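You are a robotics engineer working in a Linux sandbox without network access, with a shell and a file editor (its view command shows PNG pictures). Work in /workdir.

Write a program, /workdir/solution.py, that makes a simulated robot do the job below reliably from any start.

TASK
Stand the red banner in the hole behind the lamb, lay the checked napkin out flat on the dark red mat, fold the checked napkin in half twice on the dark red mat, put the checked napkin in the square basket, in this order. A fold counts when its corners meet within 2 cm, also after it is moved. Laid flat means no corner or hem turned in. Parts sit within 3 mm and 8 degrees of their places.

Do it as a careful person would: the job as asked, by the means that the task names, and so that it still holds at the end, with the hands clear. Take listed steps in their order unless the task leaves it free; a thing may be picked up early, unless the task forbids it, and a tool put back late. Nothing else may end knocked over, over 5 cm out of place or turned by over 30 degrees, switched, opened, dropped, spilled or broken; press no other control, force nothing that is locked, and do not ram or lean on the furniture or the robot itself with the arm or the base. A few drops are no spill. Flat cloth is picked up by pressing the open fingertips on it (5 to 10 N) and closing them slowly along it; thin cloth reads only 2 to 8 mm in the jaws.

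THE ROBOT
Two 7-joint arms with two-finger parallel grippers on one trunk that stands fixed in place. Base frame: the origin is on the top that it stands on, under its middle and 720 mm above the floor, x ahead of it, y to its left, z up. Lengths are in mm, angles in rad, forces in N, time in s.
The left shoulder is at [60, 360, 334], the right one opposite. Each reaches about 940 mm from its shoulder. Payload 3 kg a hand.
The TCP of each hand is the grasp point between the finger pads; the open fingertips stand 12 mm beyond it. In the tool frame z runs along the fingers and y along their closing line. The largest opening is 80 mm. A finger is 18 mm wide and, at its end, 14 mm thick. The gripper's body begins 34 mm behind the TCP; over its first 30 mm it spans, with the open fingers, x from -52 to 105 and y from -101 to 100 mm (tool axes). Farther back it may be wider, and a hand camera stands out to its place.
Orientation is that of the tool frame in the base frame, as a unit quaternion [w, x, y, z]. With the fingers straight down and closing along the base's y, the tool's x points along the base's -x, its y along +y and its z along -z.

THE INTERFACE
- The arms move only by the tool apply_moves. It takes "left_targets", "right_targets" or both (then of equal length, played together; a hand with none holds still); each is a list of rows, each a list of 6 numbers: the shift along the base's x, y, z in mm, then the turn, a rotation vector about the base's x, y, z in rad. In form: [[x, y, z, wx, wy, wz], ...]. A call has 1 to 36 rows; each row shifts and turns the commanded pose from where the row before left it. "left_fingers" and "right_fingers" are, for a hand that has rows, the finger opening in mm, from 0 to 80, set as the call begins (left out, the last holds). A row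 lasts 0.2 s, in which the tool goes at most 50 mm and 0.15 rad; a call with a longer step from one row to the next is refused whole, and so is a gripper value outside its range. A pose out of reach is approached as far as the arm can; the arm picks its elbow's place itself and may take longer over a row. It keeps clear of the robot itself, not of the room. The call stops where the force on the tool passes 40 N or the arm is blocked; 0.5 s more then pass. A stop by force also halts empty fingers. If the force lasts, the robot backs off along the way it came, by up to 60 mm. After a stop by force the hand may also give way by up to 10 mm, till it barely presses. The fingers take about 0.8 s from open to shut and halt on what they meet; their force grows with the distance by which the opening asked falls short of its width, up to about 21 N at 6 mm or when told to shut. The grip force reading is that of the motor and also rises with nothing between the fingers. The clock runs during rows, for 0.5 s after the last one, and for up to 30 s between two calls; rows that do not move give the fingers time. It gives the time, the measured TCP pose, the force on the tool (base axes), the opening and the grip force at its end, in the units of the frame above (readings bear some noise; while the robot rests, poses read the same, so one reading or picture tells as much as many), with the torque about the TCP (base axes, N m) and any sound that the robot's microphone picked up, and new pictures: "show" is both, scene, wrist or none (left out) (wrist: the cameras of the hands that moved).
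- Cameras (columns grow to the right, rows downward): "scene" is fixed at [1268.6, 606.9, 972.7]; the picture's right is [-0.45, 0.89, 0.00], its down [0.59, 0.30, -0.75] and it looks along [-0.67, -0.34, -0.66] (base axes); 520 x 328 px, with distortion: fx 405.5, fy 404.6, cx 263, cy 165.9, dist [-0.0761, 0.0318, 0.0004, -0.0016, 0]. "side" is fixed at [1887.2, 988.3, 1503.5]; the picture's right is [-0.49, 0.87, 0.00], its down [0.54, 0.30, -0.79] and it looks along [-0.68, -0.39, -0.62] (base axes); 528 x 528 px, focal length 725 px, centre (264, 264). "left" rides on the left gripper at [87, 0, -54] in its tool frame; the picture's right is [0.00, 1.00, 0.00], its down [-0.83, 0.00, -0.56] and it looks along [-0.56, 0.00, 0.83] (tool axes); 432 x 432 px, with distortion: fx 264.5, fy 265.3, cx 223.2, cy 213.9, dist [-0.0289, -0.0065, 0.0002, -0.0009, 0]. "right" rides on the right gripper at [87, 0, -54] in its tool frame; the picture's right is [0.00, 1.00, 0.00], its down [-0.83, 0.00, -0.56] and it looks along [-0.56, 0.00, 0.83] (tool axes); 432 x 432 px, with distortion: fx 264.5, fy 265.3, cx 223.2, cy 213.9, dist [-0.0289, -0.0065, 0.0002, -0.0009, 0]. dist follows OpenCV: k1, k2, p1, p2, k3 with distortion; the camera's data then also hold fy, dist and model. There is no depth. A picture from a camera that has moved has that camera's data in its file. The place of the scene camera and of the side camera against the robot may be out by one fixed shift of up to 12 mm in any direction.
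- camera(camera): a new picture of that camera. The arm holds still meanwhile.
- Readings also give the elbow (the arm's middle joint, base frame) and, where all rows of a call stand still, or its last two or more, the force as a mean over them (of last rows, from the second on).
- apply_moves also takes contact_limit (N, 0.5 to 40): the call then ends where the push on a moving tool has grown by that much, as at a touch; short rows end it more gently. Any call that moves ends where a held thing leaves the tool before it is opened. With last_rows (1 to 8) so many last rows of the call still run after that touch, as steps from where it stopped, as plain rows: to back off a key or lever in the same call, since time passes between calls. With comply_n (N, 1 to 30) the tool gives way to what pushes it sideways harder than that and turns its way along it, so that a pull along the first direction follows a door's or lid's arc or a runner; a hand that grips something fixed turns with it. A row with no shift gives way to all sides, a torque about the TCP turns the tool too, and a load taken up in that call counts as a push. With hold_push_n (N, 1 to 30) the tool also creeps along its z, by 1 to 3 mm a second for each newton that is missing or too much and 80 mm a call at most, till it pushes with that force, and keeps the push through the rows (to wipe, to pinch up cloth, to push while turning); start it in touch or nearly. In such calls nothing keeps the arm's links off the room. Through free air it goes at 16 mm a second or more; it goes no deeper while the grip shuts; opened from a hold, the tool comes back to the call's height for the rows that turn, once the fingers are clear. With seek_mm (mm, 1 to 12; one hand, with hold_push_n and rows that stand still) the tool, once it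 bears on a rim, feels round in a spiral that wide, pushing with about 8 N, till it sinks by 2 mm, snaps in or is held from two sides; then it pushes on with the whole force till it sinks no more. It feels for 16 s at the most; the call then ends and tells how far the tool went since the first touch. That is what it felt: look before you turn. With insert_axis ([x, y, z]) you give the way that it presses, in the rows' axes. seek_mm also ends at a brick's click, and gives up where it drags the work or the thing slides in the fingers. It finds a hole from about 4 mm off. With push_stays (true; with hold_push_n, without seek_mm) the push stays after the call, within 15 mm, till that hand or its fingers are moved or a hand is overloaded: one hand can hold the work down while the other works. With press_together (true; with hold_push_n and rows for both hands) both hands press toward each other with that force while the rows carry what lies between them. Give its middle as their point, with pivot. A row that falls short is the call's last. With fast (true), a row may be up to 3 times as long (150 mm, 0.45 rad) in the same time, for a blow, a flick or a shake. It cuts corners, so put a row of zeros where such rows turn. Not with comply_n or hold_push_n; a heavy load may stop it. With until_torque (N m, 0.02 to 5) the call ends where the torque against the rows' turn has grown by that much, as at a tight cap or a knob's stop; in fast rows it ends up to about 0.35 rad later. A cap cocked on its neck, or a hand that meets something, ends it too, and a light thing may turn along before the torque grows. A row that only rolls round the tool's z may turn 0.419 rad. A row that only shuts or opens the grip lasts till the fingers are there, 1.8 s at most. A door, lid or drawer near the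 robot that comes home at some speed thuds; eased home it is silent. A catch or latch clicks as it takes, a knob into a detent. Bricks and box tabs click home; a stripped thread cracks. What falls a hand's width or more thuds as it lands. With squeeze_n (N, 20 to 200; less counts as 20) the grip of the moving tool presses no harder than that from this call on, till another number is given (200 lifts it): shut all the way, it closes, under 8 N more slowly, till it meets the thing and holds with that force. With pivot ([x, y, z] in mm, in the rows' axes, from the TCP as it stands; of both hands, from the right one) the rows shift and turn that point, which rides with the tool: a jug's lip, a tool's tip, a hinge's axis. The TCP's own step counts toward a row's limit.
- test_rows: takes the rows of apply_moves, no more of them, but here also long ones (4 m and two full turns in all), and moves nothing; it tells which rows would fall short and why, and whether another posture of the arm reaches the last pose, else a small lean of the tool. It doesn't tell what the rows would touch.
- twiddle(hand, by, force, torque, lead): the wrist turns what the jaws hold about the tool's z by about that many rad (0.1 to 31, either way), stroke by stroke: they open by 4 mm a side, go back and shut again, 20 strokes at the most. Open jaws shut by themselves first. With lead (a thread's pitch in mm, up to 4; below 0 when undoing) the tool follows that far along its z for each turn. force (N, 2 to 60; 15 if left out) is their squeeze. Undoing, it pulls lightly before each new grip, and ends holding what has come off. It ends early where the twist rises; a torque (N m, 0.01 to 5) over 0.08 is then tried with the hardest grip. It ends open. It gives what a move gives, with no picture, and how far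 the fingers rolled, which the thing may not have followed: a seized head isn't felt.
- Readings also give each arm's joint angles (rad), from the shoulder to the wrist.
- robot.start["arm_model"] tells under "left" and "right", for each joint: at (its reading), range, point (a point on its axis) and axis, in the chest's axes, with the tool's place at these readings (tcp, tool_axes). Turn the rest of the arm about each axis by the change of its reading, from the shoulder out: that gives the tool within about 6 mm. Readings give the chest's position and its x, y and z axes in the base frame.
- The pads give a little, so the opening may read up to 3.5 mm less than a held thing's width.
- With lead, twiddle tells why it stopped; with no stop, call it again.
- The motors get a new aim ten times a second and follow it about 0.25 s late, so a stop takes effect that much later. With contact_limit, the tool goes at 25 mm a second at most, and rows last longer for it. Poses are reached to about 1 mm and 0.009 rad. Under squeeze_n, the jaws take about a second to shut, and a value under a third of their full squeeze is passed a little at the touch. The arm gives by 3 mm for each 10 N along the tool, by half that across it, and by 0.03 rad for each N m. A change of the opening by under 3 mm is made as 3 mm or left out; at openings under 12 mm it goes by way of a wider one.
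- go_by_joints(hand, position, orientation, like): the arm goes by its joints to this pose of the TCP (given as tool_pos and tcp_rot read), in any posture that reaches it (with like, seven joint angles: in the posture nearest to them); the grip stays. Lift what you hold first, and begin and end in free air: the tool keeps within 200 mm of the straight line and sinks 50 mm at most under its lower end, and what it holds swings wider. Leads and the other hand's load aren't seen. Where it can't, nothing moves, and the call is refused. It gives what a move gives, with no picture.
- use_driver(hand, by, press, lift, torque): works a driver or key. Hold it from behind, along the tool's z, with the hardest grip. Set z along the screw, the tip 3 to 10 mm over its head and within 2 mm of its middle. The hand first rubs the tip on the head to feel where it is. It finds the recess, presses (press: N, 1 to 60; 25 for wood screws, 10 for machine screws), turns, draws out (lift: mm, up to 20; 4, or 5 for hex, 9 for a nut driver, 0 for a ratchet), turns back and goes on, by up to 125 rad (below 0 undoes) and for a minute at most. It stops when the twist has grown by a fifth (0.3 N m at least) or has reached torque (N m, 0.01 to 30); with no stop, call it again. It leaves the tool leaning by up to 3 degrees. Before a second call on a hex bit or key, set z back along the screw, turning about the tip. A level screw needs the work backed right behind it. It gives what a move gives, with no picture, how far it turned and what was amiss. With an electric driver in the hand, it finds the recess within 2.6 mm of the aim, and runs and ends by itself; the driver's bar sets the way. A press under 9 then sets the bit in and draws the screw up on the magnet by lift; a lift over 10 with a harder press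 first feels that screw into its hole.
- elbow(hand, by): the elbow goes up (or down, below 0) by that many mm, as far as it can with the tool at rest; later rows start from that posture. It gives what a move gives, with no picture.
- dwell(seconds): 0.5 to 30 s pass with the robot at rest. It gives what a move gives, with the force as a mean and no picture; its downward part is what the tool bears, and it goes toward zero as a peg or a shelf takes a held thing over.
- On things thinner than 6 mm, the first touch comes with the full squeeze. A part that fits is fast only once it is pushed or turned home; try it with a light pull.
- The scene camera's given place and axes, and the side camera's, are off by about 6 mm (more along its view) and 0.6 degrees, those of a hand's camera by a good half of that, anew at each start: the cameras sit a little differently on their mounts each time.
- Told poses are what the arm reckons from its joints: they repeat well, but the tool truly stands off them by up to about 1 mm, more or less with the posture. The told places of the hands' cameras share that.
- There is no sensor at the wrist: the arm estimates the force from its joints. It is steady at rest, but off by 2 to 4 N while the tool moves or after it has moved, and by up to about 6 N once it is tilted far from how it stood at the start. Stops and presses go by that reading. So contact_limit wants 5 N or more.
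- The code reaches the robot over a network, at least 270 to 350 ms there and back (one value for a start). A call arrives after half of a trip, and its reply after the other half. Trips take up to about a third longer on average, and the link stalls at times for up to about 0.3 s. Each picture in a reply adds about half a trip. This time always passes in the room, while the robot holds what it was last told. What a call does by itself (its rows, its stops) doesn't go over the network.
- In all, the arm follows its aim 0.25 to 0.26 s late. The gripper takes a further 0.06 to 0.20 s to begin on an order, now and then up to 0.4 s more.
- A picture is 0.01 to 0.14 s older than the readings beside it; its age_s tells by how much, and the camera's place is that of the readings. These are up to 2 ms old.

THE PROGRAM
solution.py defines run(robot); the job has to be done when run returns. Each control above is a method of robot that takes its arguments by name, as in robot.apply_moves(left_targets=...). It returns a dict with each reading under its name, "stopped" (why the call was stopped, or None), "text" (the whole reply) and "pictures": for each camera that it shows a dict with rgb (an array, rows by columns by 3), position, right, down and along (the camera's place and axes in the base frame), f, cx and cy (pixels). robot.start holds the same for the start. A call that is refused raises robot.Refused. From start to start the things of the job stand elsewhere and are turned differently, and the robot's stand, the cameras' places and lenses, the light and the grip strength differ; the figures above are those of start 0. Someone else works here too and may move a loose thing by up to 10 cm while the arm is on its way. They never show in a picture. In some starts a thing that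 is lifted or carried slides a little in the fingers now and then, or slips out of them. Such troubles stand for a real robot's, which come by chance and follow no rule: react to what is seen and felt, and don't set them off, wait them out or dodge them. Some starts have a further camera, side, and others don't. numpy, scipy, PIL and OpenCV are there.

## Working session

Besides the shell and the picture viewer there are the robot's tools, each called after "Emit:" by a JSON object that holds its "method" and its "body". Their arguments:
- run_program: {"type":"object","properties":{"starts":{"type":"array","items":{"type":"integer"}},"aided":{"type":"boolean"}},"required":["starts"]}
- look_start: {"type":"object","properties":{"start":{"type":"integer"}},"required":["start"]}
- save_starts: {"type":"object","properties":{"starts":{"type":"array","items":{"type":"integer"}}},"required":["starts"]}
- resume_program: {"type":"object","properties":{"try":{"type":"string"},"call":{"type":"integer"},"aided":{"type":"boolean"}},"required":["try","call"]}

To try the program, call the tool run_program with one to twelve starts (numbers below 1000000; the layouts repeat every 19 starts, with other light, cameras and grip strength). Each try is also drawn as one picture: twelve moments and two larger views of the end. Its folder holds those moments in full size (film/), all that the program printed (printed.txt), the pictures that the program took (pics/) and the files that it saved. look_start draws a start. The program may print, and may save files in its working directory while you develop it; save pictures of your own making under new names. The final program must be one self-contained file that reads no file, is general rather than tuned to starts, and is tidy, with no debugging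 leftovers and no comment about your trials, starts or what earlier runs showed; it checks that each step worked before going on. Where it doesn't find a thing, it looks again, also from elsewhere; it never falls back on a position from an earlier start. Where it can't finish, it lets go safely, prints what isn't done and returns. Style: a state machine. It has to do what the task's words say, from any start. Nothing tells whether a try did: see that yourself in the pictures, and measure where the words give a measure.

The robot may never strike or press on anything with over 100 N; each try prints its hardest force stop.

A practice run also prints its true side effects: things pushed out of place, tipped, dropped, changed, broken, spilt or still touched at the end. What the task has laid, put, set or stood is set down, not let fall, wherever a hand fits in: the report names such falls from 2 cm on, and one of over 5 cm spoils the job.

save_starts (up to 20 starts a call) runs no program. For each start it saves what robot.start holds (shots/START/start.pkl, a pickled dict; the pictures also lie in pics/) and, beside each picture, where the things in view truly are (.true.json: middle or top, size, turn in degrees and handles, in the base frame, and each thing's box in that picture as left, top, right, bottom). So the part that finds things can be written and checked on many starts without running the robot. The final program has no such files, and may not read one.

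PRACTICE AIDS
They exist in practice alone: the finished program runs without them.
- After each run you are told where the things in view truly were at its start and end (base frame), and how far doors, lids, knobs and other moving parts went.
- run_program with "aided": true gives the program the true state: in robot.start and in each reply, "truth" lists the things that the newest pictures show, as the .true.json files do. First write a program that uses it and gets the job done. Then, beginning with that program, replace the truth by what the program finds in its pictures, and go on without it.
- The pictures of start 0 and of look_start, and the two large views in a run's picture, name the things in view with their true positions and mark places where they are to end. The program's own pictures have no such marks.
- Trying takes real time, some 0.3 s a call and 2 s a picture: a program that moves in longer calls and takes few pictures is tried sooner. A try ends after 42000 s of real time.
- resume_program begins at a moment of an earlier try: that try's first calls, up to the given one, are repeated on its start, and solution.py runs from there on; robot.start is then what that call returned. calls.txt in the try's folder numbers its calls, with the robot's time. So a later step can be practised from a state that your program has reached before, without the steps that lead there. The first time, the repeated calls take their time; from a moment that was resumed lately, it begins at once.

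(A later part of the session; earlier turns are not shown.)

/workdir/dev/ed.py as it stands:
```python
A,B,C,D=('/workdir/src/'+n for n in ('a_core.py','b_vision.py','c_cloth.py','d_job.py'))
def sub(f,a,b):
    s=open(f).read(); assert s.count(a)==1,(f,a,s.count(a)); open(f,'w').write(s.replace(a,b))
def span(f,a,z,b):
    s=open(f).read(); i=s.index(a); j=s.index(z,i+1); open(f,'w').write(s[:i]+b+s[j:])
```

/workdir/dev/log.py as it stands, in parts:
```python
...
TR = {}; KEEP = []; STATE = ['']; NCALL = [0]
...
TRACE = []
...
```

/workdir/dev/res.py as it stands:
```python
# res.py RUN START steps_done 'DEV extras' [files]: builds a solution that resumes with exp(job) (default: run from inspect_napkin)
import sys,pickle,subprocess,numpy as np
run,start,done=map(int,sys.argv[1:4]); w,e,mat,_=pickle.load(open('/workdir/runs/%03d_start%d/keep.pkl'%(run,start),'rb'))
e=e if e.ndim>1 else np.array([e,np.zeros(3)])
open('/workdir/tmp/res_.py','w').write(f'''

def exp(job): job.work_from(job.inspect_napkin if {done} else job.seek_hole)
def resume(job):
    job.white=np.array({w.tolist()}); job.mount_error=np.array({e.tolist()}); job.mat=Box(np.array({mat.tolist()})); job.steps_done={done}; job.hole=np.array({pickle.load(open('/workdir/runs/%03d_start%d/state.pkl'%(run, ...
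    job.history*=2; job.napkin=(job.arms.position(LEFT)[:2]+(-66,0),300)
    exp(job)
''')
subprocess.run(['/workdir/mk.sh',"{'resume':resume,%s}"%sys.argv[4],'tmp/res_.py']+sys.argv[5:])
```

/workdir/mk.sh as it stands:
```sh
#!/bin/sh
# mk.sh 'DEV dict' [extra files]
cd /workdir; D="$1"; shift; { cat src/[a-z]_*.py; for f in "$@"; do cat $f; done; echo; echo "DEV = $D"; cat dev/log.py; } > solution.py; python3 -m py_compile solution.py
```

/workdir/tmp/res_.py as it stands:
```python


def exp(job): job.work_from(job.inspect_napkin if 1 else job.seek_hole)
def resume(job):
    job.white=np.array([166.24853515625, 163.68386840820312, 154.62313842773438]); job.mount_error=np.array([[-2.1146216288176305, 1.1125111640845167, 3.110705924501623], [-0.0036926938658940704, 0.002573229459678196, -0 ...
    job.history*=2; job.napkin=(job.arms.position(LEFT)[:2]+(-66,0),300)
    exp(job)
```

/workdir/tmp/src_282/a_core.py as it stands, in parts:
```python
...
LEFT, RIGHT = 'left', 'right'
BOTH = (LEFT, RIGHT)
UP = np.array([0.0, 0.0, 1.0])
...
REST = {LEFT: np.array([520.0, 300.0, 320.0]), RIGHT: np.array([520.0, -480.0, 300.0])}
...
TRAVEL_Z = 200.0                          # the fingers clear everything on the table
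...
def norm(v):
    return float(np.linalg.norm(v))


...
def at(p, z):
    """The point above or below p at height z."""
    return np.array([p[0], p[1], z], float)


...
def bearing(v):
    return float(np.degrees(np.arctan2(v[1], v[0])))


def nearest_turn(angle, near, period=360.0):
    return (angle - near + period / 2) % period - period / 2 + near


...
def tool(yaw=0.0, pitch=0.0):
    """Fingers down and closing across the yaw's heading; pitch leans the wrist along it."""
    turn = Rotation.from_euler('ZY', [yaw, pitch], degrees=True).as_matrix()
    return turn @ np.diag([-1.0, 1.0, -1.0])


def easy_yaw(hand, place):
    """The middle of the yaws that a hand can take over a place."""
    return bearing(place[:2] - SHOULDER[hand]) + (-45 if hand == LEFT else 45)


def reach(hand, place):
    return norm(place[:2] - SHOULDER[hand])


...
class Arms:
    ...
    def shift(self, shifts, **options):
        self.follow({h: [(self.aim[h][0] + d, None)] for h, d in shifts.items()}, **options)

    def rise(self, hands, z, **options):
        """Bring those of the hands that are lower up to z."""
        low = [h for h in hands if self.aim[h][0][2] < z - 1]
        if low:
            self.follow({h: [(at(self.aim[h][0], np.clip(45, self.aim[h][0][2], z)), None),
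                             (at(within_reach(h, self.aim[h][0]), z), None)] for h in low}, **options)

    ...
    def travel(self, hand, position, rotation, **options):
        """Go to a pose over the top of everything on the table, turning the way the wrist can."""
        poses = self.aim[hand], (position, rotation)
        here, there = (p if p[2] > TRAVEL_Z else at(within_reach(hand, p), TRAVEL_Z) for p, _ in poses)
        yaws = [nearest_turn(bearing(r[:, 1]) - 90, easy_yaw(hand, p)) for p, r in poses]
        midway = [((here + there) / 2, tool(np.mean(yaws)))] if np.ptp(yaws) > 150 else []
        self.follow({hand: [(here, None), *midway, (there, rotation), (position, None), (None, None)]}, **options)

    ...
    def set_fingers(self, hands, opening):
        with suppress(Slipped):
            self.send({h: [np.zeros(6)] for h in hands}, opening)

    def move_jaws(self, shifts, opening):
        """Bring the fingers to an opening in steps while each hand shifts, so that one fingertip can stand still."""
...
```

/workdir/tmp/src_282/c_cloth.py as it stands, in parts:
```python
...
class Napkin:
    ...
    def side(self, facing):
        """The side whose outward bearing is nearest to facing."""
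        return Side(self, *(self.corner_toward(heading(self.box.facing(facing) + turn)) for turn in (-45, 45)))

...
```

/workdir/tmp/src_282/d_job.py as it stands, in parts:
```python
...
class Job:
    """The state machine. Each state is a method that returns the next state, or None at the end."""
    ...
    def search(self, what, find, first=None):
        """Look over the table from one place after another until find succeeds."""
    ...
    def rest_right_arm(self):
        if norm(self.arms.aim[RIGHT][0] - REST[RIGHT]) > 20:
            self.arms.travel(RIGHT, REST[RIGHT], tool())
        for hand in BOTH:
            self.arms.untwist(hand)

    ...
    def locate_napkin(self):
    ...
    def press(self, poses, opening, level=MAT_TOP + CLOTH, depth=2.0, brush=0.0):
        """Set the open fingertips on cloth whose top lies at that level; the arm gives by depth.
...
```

```bash
cd /workdir && python3 - <<'E'
import glob,re
for d in sorted(glob.glob('runs/*_start*')):
    n=int(d.split('/')[1].split('_')[0])
    if n not in (233,242,245,255,261,264,268,282): continue
    st=''
    try: L=open(d+'/log.txt').read().split('\n')
    except: continue
    k=0
    for l in L:
        if l.startswith('=='): st=l.split()[1]; k=0
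        if l.startswith('  #'): k+=1
        m=re.search(r'at (\d+) N',l)
        if m and l.startswith('  #'): print(d[5:],st,k,l[:200])
E
cat dev/e63.py | cut -c1-200; for d in runs/253_start* runs/263_start* runs/265_start*; do grep -H " N" $d/printed.txt | cut -c1-200; done
```

```text
233_start452 take_open_edge 3   #129 t412 l [365.0, -124.4, 17.1] F[0, 0, -1] w48.9 j-0.2 stopped in row 9 (left hand): the force on the tool passed its limit at 40 N (the readings are from after the stop); the commanded pose is n
233_start458 tidy_top_corner 6   #55 t178 r [349.3, 26.2, 17.4] F[2, 0, 0] w39.6 j0.5 stopped in row 7 (right hand): the force on the tool passed its limit at 82 N (the readings are from after the stop); the commanded pose is now t
255_start489 tidy_top_corner 167   #225 t531 r [389.9, 21.9, 17.8] F[-1, 1, 1] w39.8 j0.3 stopped in row 13 (right hand): the force on the tool passed its limit at 149 N (the readings are from after the stop); the commanded pose is n
255_start490 tidy_top_corner 27   #77 t228 r [350.7, 26.5, 17.9] F[0, 0, 4] w34.2 j0.0 stopped in row 26 (right hand): the force on the tool passed its limit at 172 N (the readings are from after the stop); the commanded pose is now
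255_start490 tidy_top_corner 118   #168 t430 r [341.2, 10.1, 17.7] F[-2, 1, 2] w38.4 j0.0 stopped in row 2 (right hand): the force on the tool passed its limit at 234 N (the readings are from after the stop); the commanded pose is no
255_start490 tidy_top_corner 274   #324 t768 r [598.4, -225.5, 17.8] F[-1, 1, 3] w40.3 j-0.2 stopped in row 2 (right hand): the force on the tool passed its limit at 41 N (the readings are from after the stop); the commanded pose is 
255_start491 tidy_top_corner 308   #360 t823 r [343.3, -15.4, 18.8] F[1, 2, 1] w39.5 j0.0 stopped in row 13 (right hand): the force on the tool passed its limit at 63 N (the readings are from after the stop); the commanded pose is no
255_start492 tidy_top_corner 52   #102 t288 r [606.3, -228.7, 17.8] F[0, 1, 0] w39.5 j-0.1 stopped in row 12 (right hand): the force on the tool passed its limit at 105 N (the readings are from after the stop); the commanded pose is
255_start492 tidy_top_corner 96   #146 t383 r [606.7, -229.6, 17.8] F[0, 2, 0] w39.8 j-0.0 stopped in row 12 (right hand): the force on the tool passed its limit at 141 N (the readings are from after the stop); the commanded pose is
255_start494 tidy_top_corner 237   #287 t663 r [622.5, -226.6, 18.5] F[0, 1, 5] w40.6 j-0.1 stopped in row 13 (right hand): the force on the tool passed its limit at 122 N (the readings are from after the stop); the commanded pose is
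255_start495 tidy_top_corner 343   #393 t872 l [600.4, 28.1, 17.5] F[1, -2, 2] w40.0 j0.2 stopped in row 13 (left hand): the force on the tool passed its limit at 146 N (the readings are from after the stop); the commanded pose is no
261_start488 tidy_top_corner 95   #145 t425 r [357.2, 19.0, 17.8] F[-1, 1, 1] w40.0 j0.1 stopped in row 5 (right hand): the force on the tool passed its limit at 46 N (the readings are from after the stop); the commanded pose is now
261_start488 tidy_top_corner 206   #256 t733 r [369.5, 7.6, 18.0] F[1, -1, 1] w39.6 j0.1 stopped in row 5 (right hand): the force on the tool passed its limit at 60 N (the readings are from after the stop); the commanded pose is now 
261_start489 tidy_top_corner 83   #133 t379 r [369.0, 4.7, 18.0] F[0, 2, 0] w40.2 j0.0 stopped in row 6 (right hand): the force on the tool passed its limit at 54 N (the readings are from after the stop); the commanded pose is now t
261_start489 tidy_top_corner 194   #244 t677 r [380.0, 4.3, 17.7] F[-2, 1, 1] w40.2 j0.0 stopped in row 5 (right hand): the force on the tool passed its limit at 46 N (the readings are from after the stop); the commanded pose is now 
261_start490 tidy_top_corner 109   #159 t467 r [362.1, 31.6, 19.6] F[0, 0, 1] w39.7 j0.0 stopped in row 4 (right hand): the force on the tool passed its limit at 50 N (the readings are from after the stop); the commanded pose is now 
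261_start490 tidy_top_corner 121   #171 t498 r [364.6, 35.6, 19.7] F[-2, 0, 1] w39.7 j0.1 stopped in row 2 (right hand): the force on the tool passed its limit at 52 N (the readings are from after the stop); the commanded pose is now
261_start490 tidy_top_corner 226   #276 t790 r [398.1, 29.6, 18.0] F[-1, 2, 0] w39.7 j-0.0 stopped in row 4 (right hand): the force on the tool passed its limit at 47 N (the readings are from after the stop); the commanded pose is no
261_start491 tidy_top_corner 105   #157 t455 r [360.4, 34.2, 18.0] F[1, 2, 2] w40.3 j0.0 stopped in row 5 (right hand): the force on the tool passed its limit at 47 N (the readings are from after the stop); the commanded pose is now 
261_start491 tidy_top_corner 218   #270 t767 r [368.3, 40.6, 17.9] F[0, 0, 4] w40.3 j-0.0 stopped in row 4 (right hand): the force on the tool passed its limit at 46 N (the readings are from after the stop); the commanded pose is now
261_start492 tidy_top_corner 132   #182 t536 r [605.7, -222.2, 17.8] F[0, 1, 0] w40.0 j-0.0 stopped in row 4 (right hand): the force on the tool passed its limit at 44 N (the readings are from after the stop); the commanded pose is n
261_start492 tidy_top_corner 246   #296 t853 r [394.3, 54.1, 18.0] F[1, 0, 0] w40.0 j0.2 stopped in row 4 (right hand): the force on the tool passed its limit at 64 N (the readings are from after the stop); the commanded pose is now 
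261_start493 tidy_top_corner 113   #165 t478 r [358.7, 38.8, 17.7] F[0, 0, 0] w39.4 j0.1 stopped in row 4 (right hand): the force on the tool passed its limit at 56 N (the readings are from after the stop); the commanded pose is now 
261_start493 tidy_top_corner 246   #298 t847 r [392.4, 97.0, 17.8] F[1, -1, 0] w39.4 j0.0 stopped in row 4 (right hand): the force on the tool passed its limit at 46 N (the readings are from after the stop); the commanded pose is now
261_start494 tidy_top_corner 111   #161 t466 r [362.7, 27.2, 17.2] F[-1, 0, 1] w40.3 j0.1 stopped in row 5 (right hand): the force on the tool passed its limit at 56 N (the readings are from after the stop); the commanded pose is now
261_start494 tidy_top_corner 244   #294 t828 r [408.5, 21.6, 17.0] F[-1, 2, 2] w39.9 j0.1 stopped in row 4 (right hand): the force on the tool passed its limit at 46 N (the readings are from after the stop); the commanded pose is now
261_start495 tidy_top_corner 103   #153 t433 r [368.0, 8.7, 17.8] F[1, 2, 0] w40.0 j0.1 stopped in row 5 (right hand): the force on the tool passed its limit at 48 N (the readings are from after the stop); the commanded pose is now t
261_start495 tidy_top_corner 120   #170 t477 r [348.4, 20.0, 19.1] F[2, 1, 4] w40.0 j0.2 stopped in row 11 (right hand): the force on the tool passed its limit at 93 N (the readings are from after the stop); the commanded pose is now
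264_start507 pat_corners 3   #175 t509 l [493.7, 3.4, 45.8] F[0, -1, -2] w0.9 j0.3 stopped in row 3 (left hand): the force on the tool passed its limit at 40 N (the readings are from after the stop); the commanded pose is now t
264_start507 pat_corners 3   #193 t546 l [490.2, -4.7, 46.0] F[0, -1, 4] w0.0 j0.2 stopped in row 5 (left hand): the force on the tool passed its limit at 42 N (the readings are from after the stop); the commanded pose is now t
264_start507 nip_corners 3   #202 t564 l [504.8, 6.5, 45.2] F[1, -2, -1] w29.5 j0.0 stopped in row 4 (left hand): the force on the tool passed its limit at 44 N (the readings are from after the stop); the commanded pose is now 
264_start507 pat_corners 3   #211 t582 l [487.4, -5.6, 45.9] F[1, -2, -2] w0.2 j0.1 stopped in row 3 (left hand): the force on the tool passed its limit at 40 N (the readings are from after the stop); the commanded pose is now 
264_start507 nip_corners 3   #220 t600 l [511.8, -2.7, 44.8] F[0, -2, 0] w38.1 j-0.1 stopped in row 4 (left hand): the force on the tool passed its limit at 42 N (the readings are from after the stop); the commanded pose is now
264_start516 nip_corners 4   #186 t566 l [511.9, 22.8, 21.8] F[-1, -1, 3] w3.8 j-0.4 stopped in row 1 (left hand): the force on the tool passed its limit at 40 N (the readings are from after the stop); the commanded pose is now
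264_start517 nip_corners 3   #193 t564 l [512.4, 17.7, 44.6] F[0, -1, 4] w36.3 j0.1 stopped in row 4 (left hand): the force on the tool passed its limit at 40 N (the readings are from after the stop); the commanded pose is now 
264_start517 nip_corners 3   #208 t595 l [518.1, 15.5, 43.5] F[0, 0, 1] w45.5 j-0.0 stopped in row 4 (left hand): the force on the tool passed its limit at 44 N (the readings are from after the stop); the commanded pose is now 
264_start517 nip_corners 3   #223 t628 l [513.2, 14.4, 43.7] F[3, 0, 1] w35.6 j-0.1 stopped in row 4 (left hand): the force on the tool passed its limit at 46 N (the readings are from after the stop); the commanded pose is now 
264_start518 nip_corners 9   #223 t654 l [505.0, 26.4, 45.9] F[1, -1, 3] w43.3 j0.0 stopped in row 3 (left hand): the force on the tool passed its limit at 40 N (the readings are from after the stop); the commanded pose is now 
264_start519 nip_corners 3   #219 t654 l [505.1, 59.0, 45.1] F[1, 0, 4] w31.0 j0.3 stopped in row 4 (left hand): the force on the tool passed its limit at 48 N (the readings are from after the stop); the commanded pose is now t
264_start520 nip_corners 5   #164 t484 l [522.4, 29.4, 22.3] F[2, -3, 0] w3.1 j-0.4 stopped in row 2 (left hand): the force on the tool passed its limit at 40 N (the readings are from after the stop); the commanded pose is now 
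264_start520 nip_corners 3   #175 t506 l [517.8, 29.4, 44.5] F[3, 0, 0] w46.1 j0.2 stopped in row 5 (left hand): the force on the tool passed its limit at 47 N (the readings are from after the stop); the commanded pose is now t
264_start520 nip_corners 3   #184 t523 l [522.3, 28.4, 43.7] F[1, -1, 2] w55.9 j0.1 stopped in row 5 (left hand): the force on the tool passed its limit at 42 N (the readings are from after the stop); the commanded pose is now 
264_start520 nip_corners 3   #193 t540 l [518.5, 20.4, 44.7] F[3, -2, 0] w44.9 j0.1 stopped in row 4 (left hand): the force on the tool passed its limit at 46 N (the readings are from after the stop); the commanded pose is now 
264_start520 nip_corners 3   #202 t557 l [524.6, 16.7, 44.0] F[2, -1, 4] w51.9 j0.0 stopped in row 5 (left hand): the force on the tool passed its limit at 44 N (the readings are from after the stop); the commanded pose is now 
264_start530 spread_napkin 4   #36 t121 l [588.7, -8.1, 16.8] F[-2, 0, 2] w47.0 j0.3 | r [555.6, -276.9, 17.6] F[0, 1, 2] w47.0 j-0.0 stopped in row 13 (right hand): the force on the tool passed its limit at 78 N (the readings ar
268_start549 spread_napkin 4   #36 t127 l [590.2, -6.1, 18.0] F[0, -1, 1] w47.0 j0.3 | r [553.7, -277.7, 17.3] F[0, 2, 4] w47.0 j-0.1 stopped in row 13 (left hand): the force on the tool passed its limit at 96 N (the readings are
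282_start568 nip_corners 3   #140 t432 l [528.6, 9.3, 22.9] F[0, 0, -2] w48.1 j-0.4 stopped in row 10 (left hand): the force on the tool passed its limit at 40 N (the readings are from after the stop); the commanded pose is now
282_start569 nip_corners 4   #142 t445 l [505.8, 34.5, 22.8] F[0, -1, 2] w54.8 j-0.4 stopped in row 1 (left hand): the force on the tool passed its limit at 40 N (the readings are from after the stop); the commanded pose is now
from ed import *
sub(C,'''        return self.nose(course, 10)[1] - 11
''','''        ahead = self.outline @ heading(course)
        nose = self.outline[ahead > ahead.max() - 17]
        first, last = (nose[np.argmax(nose @ heading(course + turn))] for turn in (-35, 35))
        return max(self.nose(course, 10)[1] - 11, norm(first - last))
''')
sub(D,'''GAP_LIMITS = (13, 15, 17, 18, np.inf)     # for the corners, after so many touch-ups''','''GAP_LIMITS = (15, 16, 16, 17, 18, 20, np.inf)   # for the corners, after so many touch-ups''')
sub(D,'''            raised = close.tip_height(self.napkin, course) - close.level
            self.gap = float(max(close.corner_gap(course), raised))
''','''            apart, raised = close.corner_gap(course), max(close.tip_height(self.napkin, course) - close.level, 0)
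            self.gap = norm((apart, raised))
''')
sub(D,'''if raised > self.GAP_LIMITS[0] else''','''if raised > max(apart, 12) else''')
sub(D,'''np.interp(self.gap, (15, CORNERS_MEET), (5, 12))''','''np.interp(self.gap, (19, 26), (5, 12))''')
sub(D,'''depth=1.2, brush''','''depth=0.7, brush''')
runs/253_start512/printed.txt:tidy_top_corner: stopped in row 2 (right hand): the force on the tool passed its limit at 185 N (the readings are from after the stop)
runs/253_start514/printed.txt:tidy_top_corner: stopped in row 2 (right hand): the force on the tool passed its limit at 40 N (the readings are from after the stop)
```

```bash
cd /workdir && cat > dev/x109.py <<'E'

def _flatten(self, corner, inset=31, dz=0):
    arms, outward = self.arms, at(-corner.inward, 0)
    hand = min(BOTH, key=lambda hand: abs(reach(hand, corner.ideal) - 600))
    if hand == RIGHT:
        arms.travel(LEFT, REST[LEFT], tool())
    place = corner.ideal + inset * corner.inward
    yaw = nearest_turn(bearing(outward) + 90, easy_yaw(hand, place), 180)
    self.press({hand: (place, tool(yaw))}, 40, depth=0.7, brush=-45 * corner.inward)
    arms.move_jaws({hand: -18.5 * outward}, 3)
    if dz: arms.shift({hand: -dz * UP}, step=0.8)
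    arms.move_jaws({hand: 22.5 * outward}, 48)
    arms.rise([hand], TRAVEL_Z, step=25)
def _stress(job):
    V = [(31, 1), (31, 0), (27, 1)]; res = {v: [] for v in V}; k = int(job.mat.centre[0] * 100) % 3
    try:
        for n in range(9):
            v = V[(n + k + n // 3) % 3]
            c = job.napkin.side((90, -90, 180)[n % 3]).second
            C = np.array(TR['checked napkin']['own_corners']); i = np.argmin(norm(C[:, :2] - c.ideal, axis=1))
            if TR['checked napkin']['lies_open'] < 0.97: break
            try: _flatten(job, c, *v)
            except Setback as s:
                print(v, s); job.arms.set_fingers(BOTH, 48); job.arms.rise(BOTH, TRAVEL_Z)
            job.rest_right_arm(); job.locate_napkin()
            E = np.array(TR['checked napkin']['own_corners']); dia = lambda P: norm(P[i] - P[(i + 2) % 4])
            res[v].append('%d>%d/%d' % (dia(C), dia(E), E[i, 2]))
    finally:
        for v, r in res.items(): print('V', *v, *r)
        TRACE.clear()
    raise Stop
_stress.__name__ = 'tidy_top_corner'; Job.tidy_top_corner = _stress
E
./mk.sh "{}" dev/x109.py
```

```text
(no output)
```

Emit:
{"method": "run_program", "body": {"starts": [523,530,544,549,558,563,565,567], "aided": true}}

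```text
start 523: the program ran to its end; ended at 154 s after 50 calls; force stops 0; side effects: none; picture: runs/285_start523/film.png
truly, at the start (base frame, mm): plaster lamb middle [241.0, 214.0, 40.0], turned 162.0 degrees; easter banner middle [447.0, 212.0, 73.0], turned -98.0 degrees; checked napkin middle [599.0, 322.0, 11.0], its own corners [[504.0, 440.0, 1.0], [507.0, 224.0, 1.0], [690.0, 192.0, 1.0], [683.0, 427.0, 1.0]], 48% lying open; dark red mat top [405.0, -152.0, 4.0], turned -91.0 degrees; square basket top [361.0, 413.0, 5.0], turned -90.0 degrees; banner block middle [451.0, 239.0, 12.0], turned -98.0 degrees; square basket middle [361.0, 413.0, 15.0], turned -90.0 degrees; white egg middle [546.0, 742.0, 71.0], turned 0.0 degrees; dark red mat middle [405.0, -152.0, 2.0], turned -91.0 degrees; white egg middle [494.0, 794.0, 71.0], turned 0.0 degrees; dye bowl middle [290.0, 750.0, 80.0], turned 0.0 degrees
truly, at the end (base frame, mm): plaster lamb middle [241.0, 214.0, 40.0], turned 162.0 degrees; easter banner middle [307.0, 186.0, 71.0], turned -33.0 degrees; checked napkin middle [479.0, -108.0, 5.0], its own corners [[628.0, 53.0, 5.0], [332.0, 39.0, 8.0], [338.0, -259.0, 5.0], [628.0, -247.0, 5.0]], 99% lying open; dark red mat top [405.0, -152.0, 4.0], turned -91.0 degrees; square basket top [361.0, 413.0, 5.0], turned -90.0 degrees; small t-shirt middle [369.0, -584.0, 52.0], its own corners (two of the hem, then the upper outer ends) [[479.0, -559.0, 55.0], [476.0, -634.0, 49.0], [397.0, -651.0, 51.0], [400.0, -521.0, 52.0]], the middle of its top edge [480.0, -582.0, 51.0], 29% lying open; folded t-shirt middle [376.0, -582.0, 31.0], turned -89.0 degrees; dark red mat middle [405.0, -152.0, 2.0], turned -91.0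 degrees; folded t-shirt middle [387.0, -589.0, 10.0], turned -91.0 degrees
V 31 1
V 31 0
V 27 1
Traceback (most recent call last):
  File "solution.py", line 1607, in run
    else: job.run()
          ~~~~~~~^^
  File "solution.py", line 841, in run
    self.given_up = not self.work_from(self.survey)
                        ~~~~~~~~~~~~~~^^^^^^^^^^^^^
  File "solution.py", line 865, in work_from
    state, setbacks = state(), 0
                      ~~~~~^^
  File "solution.py", line 1585, in g
    try: return f(self)
                ~^^^^^^
  File "solution.py", line 1516, in _stress
    C = np.array(TR['checked napkin']['own_corners']); i = np.argmin(norm(C[:, :2] - c.ideal, axis=1))
                                                                     ~~~~^^^^^^^^^^^^^^^^^^^^^^^^^^^^
TypeError: norm() got an unexpected keyword argument 'axis'

tidy t=154 real 189

start 530: the program ran to its end; ended at 164 s after 50 calls; force stops 0; side effects: none; picture: runs/285_start530/film.png
truly, at the start (base frame, mm): plaster lamb middle [267.0, 217.0, 40.0], turned -179.0 degrees; easter banner middle [392.0, 206.0, 73.0], turned -73.0 degrees; checked napkin middle [599.0, 322.0, 11.0], its own corners [[504.0, 440.0, 1.0], [507.0, 224.0, 1.0], [690.0, 192.0, 1.0], [683.0, 427.0, 1.0]], 48% lying open; dark red mat top [424.0, -152.0, 4.0], turned -92.0 degrees; square basket top [361.0, 413.0, 5.0], turned -90.0 degrees; square basket middle [361.0, 413.0, 15.0], turned -90.0 degrees; white egg middle [546.0, 742.0, 71.0], turned 0.0 degrees; white egg middle [494.0, 794.0, 71.0], turned 0.0 degrees; dye bowl middle [290.0, 750.0, 80.0], turned 0.0 degrees; dark red mat middle [424.0, -152.0, 2.0], turned -92.0 degrees; banner block middle [383.0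, 232.0, 12.0], turned -73.0 degrees; boiled egg tray middle [520.0, 820.0, 50.0], turned 90.0 degrees; white egg middle [546.0, 846.0, 71.0], turned 0.0 degrees
truly, at the end (base frame, mm): plaster lamb middle [267.0, 217.0, 40.0], turned -179.0 degrees; easter banner middle [336.0, 204.0, 71.0], turned -28.0 degrees; checked napkin middle [483.0, -115.0, 5.0], its own corners [[625.0, 50.0, 5.0], [332.0, 29.0, 13.0], [345.0, -269.0, 5.0], [641.0, -249.0, 5.0]], 100% lying open; dark red mat top [424.0, -152.0, 4.0], turned -92.0 degrees; square basket top [361.0, 413.0, 5.0], turned -90.0 degrees; small t-shirt middle [369.0, -584.0, 52.0], its own corners (two of the hem, then the upper outer ends) [[479.0, -559.0, 55.0], [476.0, -634.0, 49.0], [397.0, -651.0, 51.0], [400.0, -521.0, 52.0]], the middle of its top edge [480.0, -582.0, 51.0], 29% lying open; folded t-shirt middle [376.0, -582.0, 31.0], turned -89.0 degrees; dark red mat middle [424.0, -152.0, 2.0], turned -92.0 degrees; folded t-shirt middle [387.0, -589.0, 10.0], turned -91.0 degrees
V 31 1
V 31 0
V 27 1
Traceback (most recent call last):
  File "solution.py", line 1607, in run
    else: job.run()
          ~~~~~~~^^
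  File "solution.py", line 841, in run
    self.given_up = not self.work_from(self.survey)
                        ~~~~~~~~~~~~~~^^^^^^^^^^^^^
  File "solution.py", line 865, in work_from
    state, setbacks = state(), 0
                      ~~~~~^^
  File "solution.py", line 1585, in g
    try: return f(self)
                ~^^^^^^
  File "solution.py", line 1516, in _stress
    C = np.array(TR['checked napkin']['own_corners']); i = np.argmin(norm(C[:, :2] - c.ideal, axis=1))
                                                                     ~~~~^^^^^^^^^^^^^^^^^^^^^^^^^^^^
TypeError: norm() got an unexpected keyword argument 'axis'

tidy t=164 real 220

start 544: the program ran to its end; ended at 166 s after 50 calls; force stops 0; side effects: none; picture: runs/285_start544/film.png
truly, at the start (base frame, mm): plaster lamb middle [257.0, 237.0, 40.0], turned 166.0 degrees; easter banner middle [459.0, 201.0, 73.0], turned -88.0 degrees; checked napkin middle [599.0, 322.0, 11.0], its own corners [[504.0, 440.0, 1.0], [507.0, 224.0, 1.0], [690.0, 192.0, 1.0], [683.0, 427.0, 1.0]], 48% lying open; dark red mat top [417.0, -155.0, 4.0], turned -90.0 degrees; square basket top [361.0, 413.0, 5.0], turned -90.0 degrees; square basket middle [361.0, 413.0, 15.0], turned -90.0 degrees; banner block middle [457.0, 228.0, 12.0], turned -87.0 degrees; dark red mat middle [417.0, -155.0, 2.0], turned -90.0 degrees; white egg middle [546.0, 742.0, 71.0], turned 0.0 degrees; dye bowl middle [290.0, 750.0, 80.0], turned 0.0 degrees; white egg middle [494.0, 794.0, 71.0], turned 0.0 degrees
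truly, at the end (base frame, mm): plaster lamb middle [256.0, 238.0, 40.0], turned 166.0 degrees; easter banner middle [324.0, 215.0, 71.0], turned -28.0 degrees; checked napkin middle [477.0, -107.0, 5.0], its own corners [[626.0, 52.0, 5.0], [333.0, 40.0, 13.0], [335.0, -257.0, 5.0], [629.0, -247.0, 5.0]], 99% lying open; dark red mat top [417.0, -155.0, 4.0], turned -90.0 degrees; square basket top [361.0, 413.0, 5.0], turned -90.0 degrees; small t-shirt middle [369.0, -584.0, 52.0], its own corners (two of the hem, then the upper outer ends) [[479.0, -559.0, 55.0], [476.0, -634.0, 49.0], [397.0, -651.0, 51.0], [400.0, -521.0, 52.0]], the middle of its top edge [480.0, -582.0, 51.0], 29% lying open; folded t-shirt middle [376.0, -582.0, 31.0], turned -89.0 degrees; dark red mat middle [417.0, -155.0, 2.0], turned -90.0 degrees; folded t-shirt middle [387.0, -589.0, 10.0], turned -91.0 degrees; banner block middle [458.0, 227.0, 12.0], turned -88.0 degrees
V 31 1
V 31 0
V 27 1
Traceback (most recent call last):
  File "solution.py", line 1607, in run
    else: job.run()
          ~~~~~~~^^
  File "solution.py", line 841, in run
    self.given_up = not self.work_from(self.survey)
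                        ~~~~~~~~~~~~~~^^^^^^^^^^^^^
  File "solution.py", line 865, in work_from
    state, setbacks = state(), 0
                      ~~~~~^^
  File "solution.py", line 1585, in g
    try: return f(self)
                ~^^^^^^
  File "solution.py", line 1516, in _stress
    C = np.array(TR['checked napkin']['own_corners']); i = np.argmin(norm(C[:, :2] - c.ideal, axis=1))
                                                                     ~~~~^^^^^^^^^^^^^^^^^^^^^^^^^^^^
TypeError: norm() got an unexpected keyword argument 'axis'

tidy t=166 real 225

start 549: the program ran to its end; ended at 167 s after 50 calls; force stops 0; side effects: none; picture: runs/285_start549/film.png
truly, at the start (base frame, mm): plaster lamb middle [267.0, 217.0, 40.0], turned -179.0 degrees; easter banner middle [392.0, 206.0, 73.0], turned -73.0 degrees; checked napkin middle [599.0, 322.0, 11.0], its own corners [[504.0, 440.0, 1.0], [507.0, 224.0, 1.0], [690.0, 192.0, 1.0], [683.0, 427.0, 1.0]], 48% lying open; dark red mat top [424.0, -152.0, 4.0], turned -92.0 degrees; square basket top [361.0, 413.0, 5.0], turned -90.0 degrees; square basket middle [361.0, 413.0, 15.0], turned -90.0 degrees; banner block middle [383.0, 232.0, 12.0], turned -73.0 degrees; dark red mat middle [424.0, -152.0, 2.0], turned -92.0 degrees; white egg middle [546.0, 742.0, 71.0], turned 0.0 degrees
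truly, at the end (base frame, mm): plaster lamb middle [267.0, 217.0, 40.0], turned -179.0 degrees; easter banner middle [336.0, 204.0, 71.0], turned -27.0 degrees; checked napkin middle [477.0, -105.0, 5.0], its own corners [[628.0, 53.0, 5.0], [333.0, 45.0, 11.0], [335.0, -255.0, 5.0], [628.0, -246.0, 5.0]], 100% lying open; dark red mat top [424.0, -152.0, 4.0], turned -92.0 degrees; square basket top [361.0, 413.0, 5.0], turned -90.0 degrees; small t-shirt middle [369.0, -584.0, 52.0], its own corners (two of the hem, then the upper outer ends) [[479.0, -559.0, 55.0], [476.0, -634.0, 49.0], [397.0, -651.0, 51.0], [400.0, -521.0, 52.0]], the middle of its top edge [480.0, -582.0, 51.0], 29% lying open; folded t-shirt middle [376.0, -582.0, 31.0], turned -89.0 degrees; dark red mat middle [424.0, -152.0, 2.0], turned -92.0 degrees; folded t-shirt middle [387.0, -589.0, 10.0], turned -91.0 degrees
V 31 1
V 31 0
V 27 1
Traceback (most recent call last):
  File "solution.py", line 1607, in run
    else: job.run()
          ~~~~~~~^^
  File "solution.py", line 841, in run
    self.given_up = not self.work_from(self.survey)
                        ~~~~~~~~~~~~~~^^^^^^^^^^^^^
  File "solution.py", line 865, in work_from
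    state, setbacks = state(), 0
                      ~~~~~^^
  File "solution.py", line 1585, in g
    try: return f(self)
                ~^^^^^^
  File "solution.py", line 1516, in _stress
    C = np.array(TR['checked napkin']['own_corners']); i = np.argmin(norm(C[:, :2] - c.ideal, axis=1))
                                                                     ~~~~^^^^^^^^^^^^^^^^^^^^^^^^^^^^
TypeError: norm() got an unexpected keyword argument 'axis'

tidy t=167 real 210

start 558: the program ran to its end; ended at 163 s after 51 calls; force stops 0; side effects: none; picture: runs/285_start558/film.png
truly, at the start (base frame, mm): plaster lamb middle [273.0, 198.0, 40.0], turned 173.0 degrees; easter banner middle [403.0, 216.0, 73.0], turned -95.0 degrees; checked napkin middle [599.0, 322.0, 11.0], its own corners [[504.0, 440.0, 1.0], [507.0, 224.0, 1.0], [690.0, 192.0, 1.0], [683.0, 427.0, 1.0]], 48% lying open; dark red mat top [402.0, -154.0, 4.0], turned -90.0 degrees; square basket top [361.0, 413.0, 5.0], turned -90.0 degrees; square basket middle [361.0, 413.0, 15.0], turned -90.0 degrees; white egg middle [546.0, 742.0, 71.0], turned 0.0 degrees; banner block middle [405.0, 243.0, 12.0], turned -95.0 degrees; white egg middle [494.0, 794.0, 71.0], turned 0.0 degrees; dye bowl middle [290.0, 750.0, 80.0], turned 0.0 degrees; boiled egg tray middle [520.0, 820.0, 50.0], turned 90.0 degrees; dark red mat middle [402.0, -154.0, 2.0], turned -90.0 degrees; white egg middle [546.0, 846.0, 71.0], turned 0.0 degrees
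truly, at the end (base frame, mm): plaster lamb middle [274.0, 198.0, 40.0], turned 173.0 degrees; easter banner middle [339.0, 175.0, 71.0], turned -41.0 degrees; checked napkin middle [477.0, -104.0, 5.0], its own corners [[627.0, 54.0, 5.0], [334.0, 44.0, 14.0], [334.0, -254.0, 5.0], [626.0, -246.0, 5.0]], 100% lying open; dark red mat top [402.0, -154.0, 4.0], turned -90.0 degrees; square basket top [361.0, 413.0, 5.0], turned -90.0 degrees; small t-shirt middle [369.0, -584.0, 52.0], its own corners (two of the hem, then the upper outer ends) [[479.0, -559.0, 55.0], [476.0, -634.0, 49.0], [397.0, -651.0, 51.0], [400.0, -521.0, 52.0]], the middle of its top edge [480.0, -582.0, 51.0], 29% lying open; folded t-shirt middle [376.0, -582.0, 31.0], turned -89.0 degrees; dark red mat middle [402.0, -154.0, 2.0], turned -90.0 degrees; folded t-shirt middle [387.0, -589.0, 10.0], turned -91.0 degrees
V 31 1
V 31 0
V 27 1
Traceback (most recent call last):
  File "solution.py", line 1607, in run
    else: job.run()
          ~~~~~~~^^
  File "solution.py", line 841, in run
    self.given_up = not self.work_from(self.survey)
                        ~~~~~~~~~~~~~~^^^^^^^^^^^^^
  File "solution.py", line 865, in work_from
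    state, setbacks = state(), 0
                      ~~~~~^^
  File "solution.py", line 1585, in g
    try: return f(self)
                ~^^^^^^
  File "solution.py", line 1516, in _stress
    C = np.array(TR['checked napkin']['own_corners']); i = np.argmin(norm(C[:, :2] - c.ideal, axis=1))
                                                                     ~~~~^^^^^^^^^^^^^^^^^^^^^^^^^^^^
TypeError: norm() got an unexpected keyword argument 'axis'

tidy t=162 real 210

start 563: the program ran to its end; ended at 157 s after 50 calls; force stops 0; side effects: none; picture: runs/285_start563/film.png
truly, at the start (base frame, mm): plaster lamb middle [257.0, 237.0, 40.0], turned 166.0 degrees; easter banner middle [459.0, 201.0, 73.0], turned -88.0 degrees; checked napkin middle [599.0, 322.0, 11.0], its own corners [[504.0, 440.0, 1.0], [507.0, 224.0, 1.0], [690.0, 192.0, 1.0], [683.0, 427.0, 1.0]], 48% lying open; dark red mat top [417.0, -155.0, 4.0], turned -90.0 degrees; square basket top [361.0, 413.0, 5.0], turned -90.0 degrees; square basket middle [361.0, 413.0, 15.0], turned -90.0 degrees; dark red mat middle [417.0, -155.0, 2.0], turned -90.0 degrees; white egg middle [546.0, 742.0, 71.0], turned 0.0 degrees; banner block middle [457.0, 228.0, 12.0], turned -87.0 degrees; white egg middle [494.0, 794.0, 71.0], turned 0.0 degrees; dye bowl middle [290.0, 750.0, 80.0], turned 0.0 degrees
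truly, at the end (base frame, mm): plaster lamb middle [257.0, 237.0, 40.0], turned 166.0 degrees; easter banner middle [324.0, 213.0, 71.0], turned -32.0 degrees; checked napkin middle [477.0, -107.0, 5.0], its own corners [[627.0, 52.0, 5.0], [332.0, 41.0, 5.0], [337.0, -258.0, 5.0], [627.0, -248.0, 5.0]], 99% lying open; dark red mat top [417.0, -155.0, 4.0], turned -90.0 degrees; square basket top [361.0, 413.0, 5.0], turned -90.0 degrees; small t-shirt middle [369.0, -584.0, 52.0], its own corners (two of the hem, then the upper outer ends) [[479.0, -559.0, 55.0], [476.0, -634.0, 49.0], [397.0, -651.0, 51.0], [400.0, -521.0, 52.0]], the middle of its top edge [480.0, -582.0, 51.0], 29% lying open; folded t-shirt middle [376.0, -582.0, 31.0], turned -89.0 degrees; dark red mat middle [417.0, -155.0, 2.0], turned -90.0 degrees; folded t-shirt middle [387.0, -589.0, 10.0], turned -91.0 degrees; banner block middle [457.0, 228.0, 12.0], turned -87.0 degrees
V 31 1
V 31 0
V 27 1
Traceback (most recent call last):
  File "solution.py", line 1607, in run
    else: job.run()
          ~~~~~~~^^
  File "solution.py", line 841, in run
    self.given_up = not self.work_from(self.survey)
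                        ~~~~~~~~~~~~~~^^^^^^^^^^^^^
  File "solution.py", line 865, in work_from
    state, setbacks = state(), 0
                      ~~~~~^^
  File "solution.py", line 1585, in g
    try: return f(self)
                ~^^^^^^
  File "solution.py", line 1516, in _stress
    C = np.array(TR['checked napkin']['own_corners']); i = np.argmin(norm(C[:, :2] - c.ideal, axis=1))
                                                                     ~~~~^^^^^^^^^^^^^^^^^^^^^^^^^^^^
TypeError: norm() got an unexpected keyword argument 'axis'

tidy t=156 real 197

start 565: the program ran to its end; ended at 160 s after 50 calls; force stops 0; side effects: none; picture: runs/285_start565/film.png
truly, at the start (base frame, mm): plaster lamb middle [251.0, 217.0, 40.0], turned -159.0 degrees; easter banner middle [406.0, 202.0, 73.0], turned -100.0 degrees; checked napkin middle [599.0, 322.0, 11.0], its own corners [[504.0, 440.0, 1.0], [507.0, 224.0, 1.0], [690.0, 192.0, 1.0], [683.0, 427.0, 1.0]], 48% lying open; dark red mat top [420.0, -154.0, 4.0], turned -91.0 degrees; square basket top [361.0, 413.0, 5.0], turned -90.0 degrees; square basket middle [361.0, 413.0, 15.0], turned -90.0 degrees; white egg middle [546.0, 742.0, 71.0], turned 0.0 degrees; banner block middle [411.0, 229.0, 12.0], turned -100.0 degrees; dark red mat middle [420.0, -154.0, 2.0], turned -91.0 degrees; white egg middle [494.0, 794.0, 71.0], turned 0.0 degrees; dye bowl middle [290.0, 750.0, 80.0], turned 0.0 degrees
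truly, at the end (base frame, mm): plaster lamb middle [251.0, 217.0, 40.0], turned -159.0 degrees; easter banner middle [317.0, 222.0, 71.0], turned -27.0 degrees; checked napkin middle [477.0, -106.0, 5.0], its own corners [[624.0, 53.0, 5.0], [332.0, 44.0, 6.0], [332.0, -257.0, 5.0], [628.0, -245.0, 5.0]], 100% lying open; dark red mat top [420.0, -154.0, 4.0], turned -91.0 degrees; square basket top [361.0, 413.0, 5.0], turned -90.0 degrees; small t-shirt middle [369.0, -584.0, 52.0], its own corners (two of the hem, then the upper outer ends) [[479.0, -559.0, 55.0], [476.0, -634.0, 49.0], [397.0, -651.0, 51.0], [400.0, -521.0, 52.0]], the middle of its top edge [480.0, -582.0, 51.0], 29% lying open; folded t-shirt middle [376.0, -582.0, 31.0], turned -89.0 degrees; dark red mat middle [420.0, -154.0, 2.0], turned -91.0 degrees; folded t-shirt middle [387.0, -589.0, 10.0], turned -91.0 degrees
V 31 1
V 31 0
V 27 1
Traceback (most recent call last):
  File "solution.py", line 1607, in run
    else: job.run()
          ~~~~~~~^^
  File "solution.py", line 841, in run
    self.given_up = not self.work_from(self.survey)
                        ~~~~~~~~~~~~~~^^^^^^^^^^^^^
  File "solution.py", line 865, in work_from
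    state, setbacks = state(), 0
                      ~~~~~^^
  File "solution.py", line 1585, in g
    try: return f(self)
                ~^^^^^^
  File "solution.py", line 1516, in _stress
    C = np.array(TR['checked napkin']['own_corners']); i = np.argmin(norm(C[:, :2] - c.ideal, axis=1))
                                                                     ~~~~^^^^^^^^^^^^^^^^^^^^^^^^^^^^
TypeError: norm() got an unexpected keyword argument 'axis'

tidy t=159 real 203

start 567: the program ran to its end; ended at 157 s after 52 calls; force stops 0; side effects: none; picture: runs/285_start567/film.png
truly, at the start (base frame, mm): plaster lamb middle [229.0, 228.0, 40.0], turned -163.0 degrees; easter banner middle [341.0, 224.0, 73.0], turned -95.0 degrees; checked napkin middle [599.0, 322.0, 11.0], its own corners [[504.0, 440.0, 1.0], [507.0, 224.0, 1.0], [690.0, 192.0, 1.0], [683.0, 427.0, 1.0]], 48% lying open; dark red mat top [404.0, -149.0, 4.0], turned -91.0 degrees; square basket top [361.0, 413.0, 5.0], turned -90.0 degrees; square basket middle [361.0, 413.0, 15.0], turned -90.0 degrees; dark red mat middle [404.0, -149.0, 2.0], turned -91.0 degrees; white egg middle [546.0, 742.0, 71.0], turned 0.0 degrees; banner block middle [343.0, 251.0, 12.0], turned -95.0 degrees; dye bowl middle [290.0, 750.0, 80.0], turned 0.0 degrees; white egg middle [494.0, 794.0, 71.0], turned 0.0 degrees; boiled egg tray middle [520.0, 820.0, 50.0], turned 90.0 degrees; white egg middle [546.0, 846.0, 71.0], turned 0.0 degrees
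truly, at the end (base frame, mm): plaster lamb middle [229.0, 228.0, 40.0], turned -163.0 degrees; easter banner middle [294.0, 226.0, 71.0], turned -33.0 degrees; checked napkin middle [479.0, -104.0, 5.0], its own corners [[636.0, 48.0, 5.0], [342.0, 49.0, 15.0], [332.0, -248.0, 5.0], [627.0, -247.0, 5.0]], 99% lying open; dark red mat top [404.0, -149.0, 4.0], turned -91.0 degrees; square basket top [361.0, 413.0, 5.0], turned -90.0 degrees; small t-shirt middle [369.0, -584.0, 52.0], its own corners (two of the hem, then the upper outer ends) [[479.0, -559.0, 55.0], [476.0, -634.0, 49.0], [397.0, -651.0, 51.0], [400.0, -521.0, 52.0]], the middle of its top edge [480.0, -582.0, 51.0], 29% lying open; folded t-shirt middle [376.0, -582.0, 31.0], turned -89.0 degrees; dark red mat middle [404.0, -149.0, 2.0], turned -91.0 degrees; folded t-shirt middle [387.0, -589.0, 10.0], turned -91.0 degrees
V 31 1
V 31 0
V 27 1
Traceback (most recent call last):
  File "solution.py", line 1607, in run
    else: job.run()
          ~~~~~~~^^
  File "solution.py", line 841, in run
    self.given_up = not self.work_from(self.survey)
                        ~~~~~~~~~~~~~~^^^^^^^^^^^^^
  File "solution.py", line 865, in work_from
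    state, setbacks = state(), 0
                      ~~~~~^^
  File "solution.py", line 1585, in g
    try: return f(self)
                ~^^^^^^
  File "solution.py", line 1516, in _stress
    C = np.array(TR['checked napkin']['own_corners']); i = np.argmin(norm(C[:, :2] - c.ideal, axis=1))
                                                                     ~~~~^^^^^^^^^^^^^^^^^^^^^^^^^^^^
TypeError: norm() got an unexpected keyword argument 'axis'

tidy t=156 real 197
```

```bash
cd /workdir && sed -i 's/np.argmin(norm(C/np.argmin(np.linalg.norm(C/' dev/x109.py && cp dev/x109.py dev/x110.py && cat >> dev/x110.py <<'E'
def exp(job):
    job.locate_napkin(); job.history.append('x'); _stress(job)
E
python3 dev/res.py 285 530 1 "" dev/x110.py
```

```text
(no output)
```

Emit:
{"method": "resume_program", "body": {"try": "285_start530", "call": 50, "aided": true}}

```text
start 530: the program ran to its end; ended at 463 s after 122 calls; force stops 0; side effects: none; picture: runs/286_start530/film.png
truly, at the start (base frame, mm): plaster lamb middle [267.0, 217.0, 40.0], turned -179.0 degrees; easter banner middle [392.0, 206.0, 73.0], turned -73.0 degrees; checked napkin middle [599.0, 322.0, 11.0], its own corners [[504.0, 440.0, 1.0], [507.0, 224.0, 1.0], [690.0, 192.0, 1.0], [683.0, 427.0, 1.0]], 48% lying open; dark red mat top [424.0, -152.0, 4.0], turned -92.0 degrees; square basket top [361.0, 413.0, 5.0], turned -90.0 degrees; square basket middle [361.0, 413.0, 15.0], turned -90.0 degrees; white egg middle [546.0, 742.0, 71.0], turned 0.0 degrees; white egg middle [494.0, 794.0, 71.0], turned 0.0 degrees; dye bowl middle [290.0, 750.0, 80.0], turned 0.0 degrees; dark red mat middle [424.0, -152.0, 2.0], turned -92.0 degrees; banner block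 middle [383.0, 232.0, 12.0], turned -73.0 degrees; boiled egg tray middle [520.0, 820.0, 50.0], turned 90.0 degrees; white egg middle [546.0, 846.0, 71.0], turned 0.0 degrees
truly, at the end (base frame, mm): plaster lamb middle [267.0, 217.0, 40.0], turned -179.0 degrees; easter banner middle [336.0, 204.0, 71.0], turned -28.0 degrees; checked napkin middle [423.0, -128.0, 5.0], its own corners [[568.0, 36.0, 5.0], [279.0, 14.0, 5.0], [282.0, -283.0, 5.0], [577.0, -259.0, 5.0]], 99% lying open; dark red mat top [424.0, -152.0, 4.0], turned -92.0 degrees; square basket top [361.0, 413.0, 5.0], turned -90.0 degrees; small t-shirt middle [369.0, -584.0, 52.0], its own corners (two of the hem, then the upper outer ends) [[479.0, -559.0, 55.0], [476.0, -634.0, 49.0], [397.0, -651.0, 51.0], [400.0, -521.0, 52.0]], the middle of its top edge [480.0, -582.0, 51.0], 29% lying open; folded t-shirt middle [376.0, -582.0, 31.0], turned -89.0 degrees; folded t-shirt middle [387.0, -589.0, 10.0], turned -91.0 degrees; dark red mat middle [424.0, -152.0, 2.0], turned -92.0 degrees
V 31 1 419>419/5 419>414/5 429>428/5
V 31 0 424>427/5 414>407/5 408>397/5
V 27 1 415>419/12 426>429/5 397>401/5
t=463 real 404
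```

```bash
cd /workdir && ./mk.sh "{}" dev/x109.py
```

```text
(no output)
```

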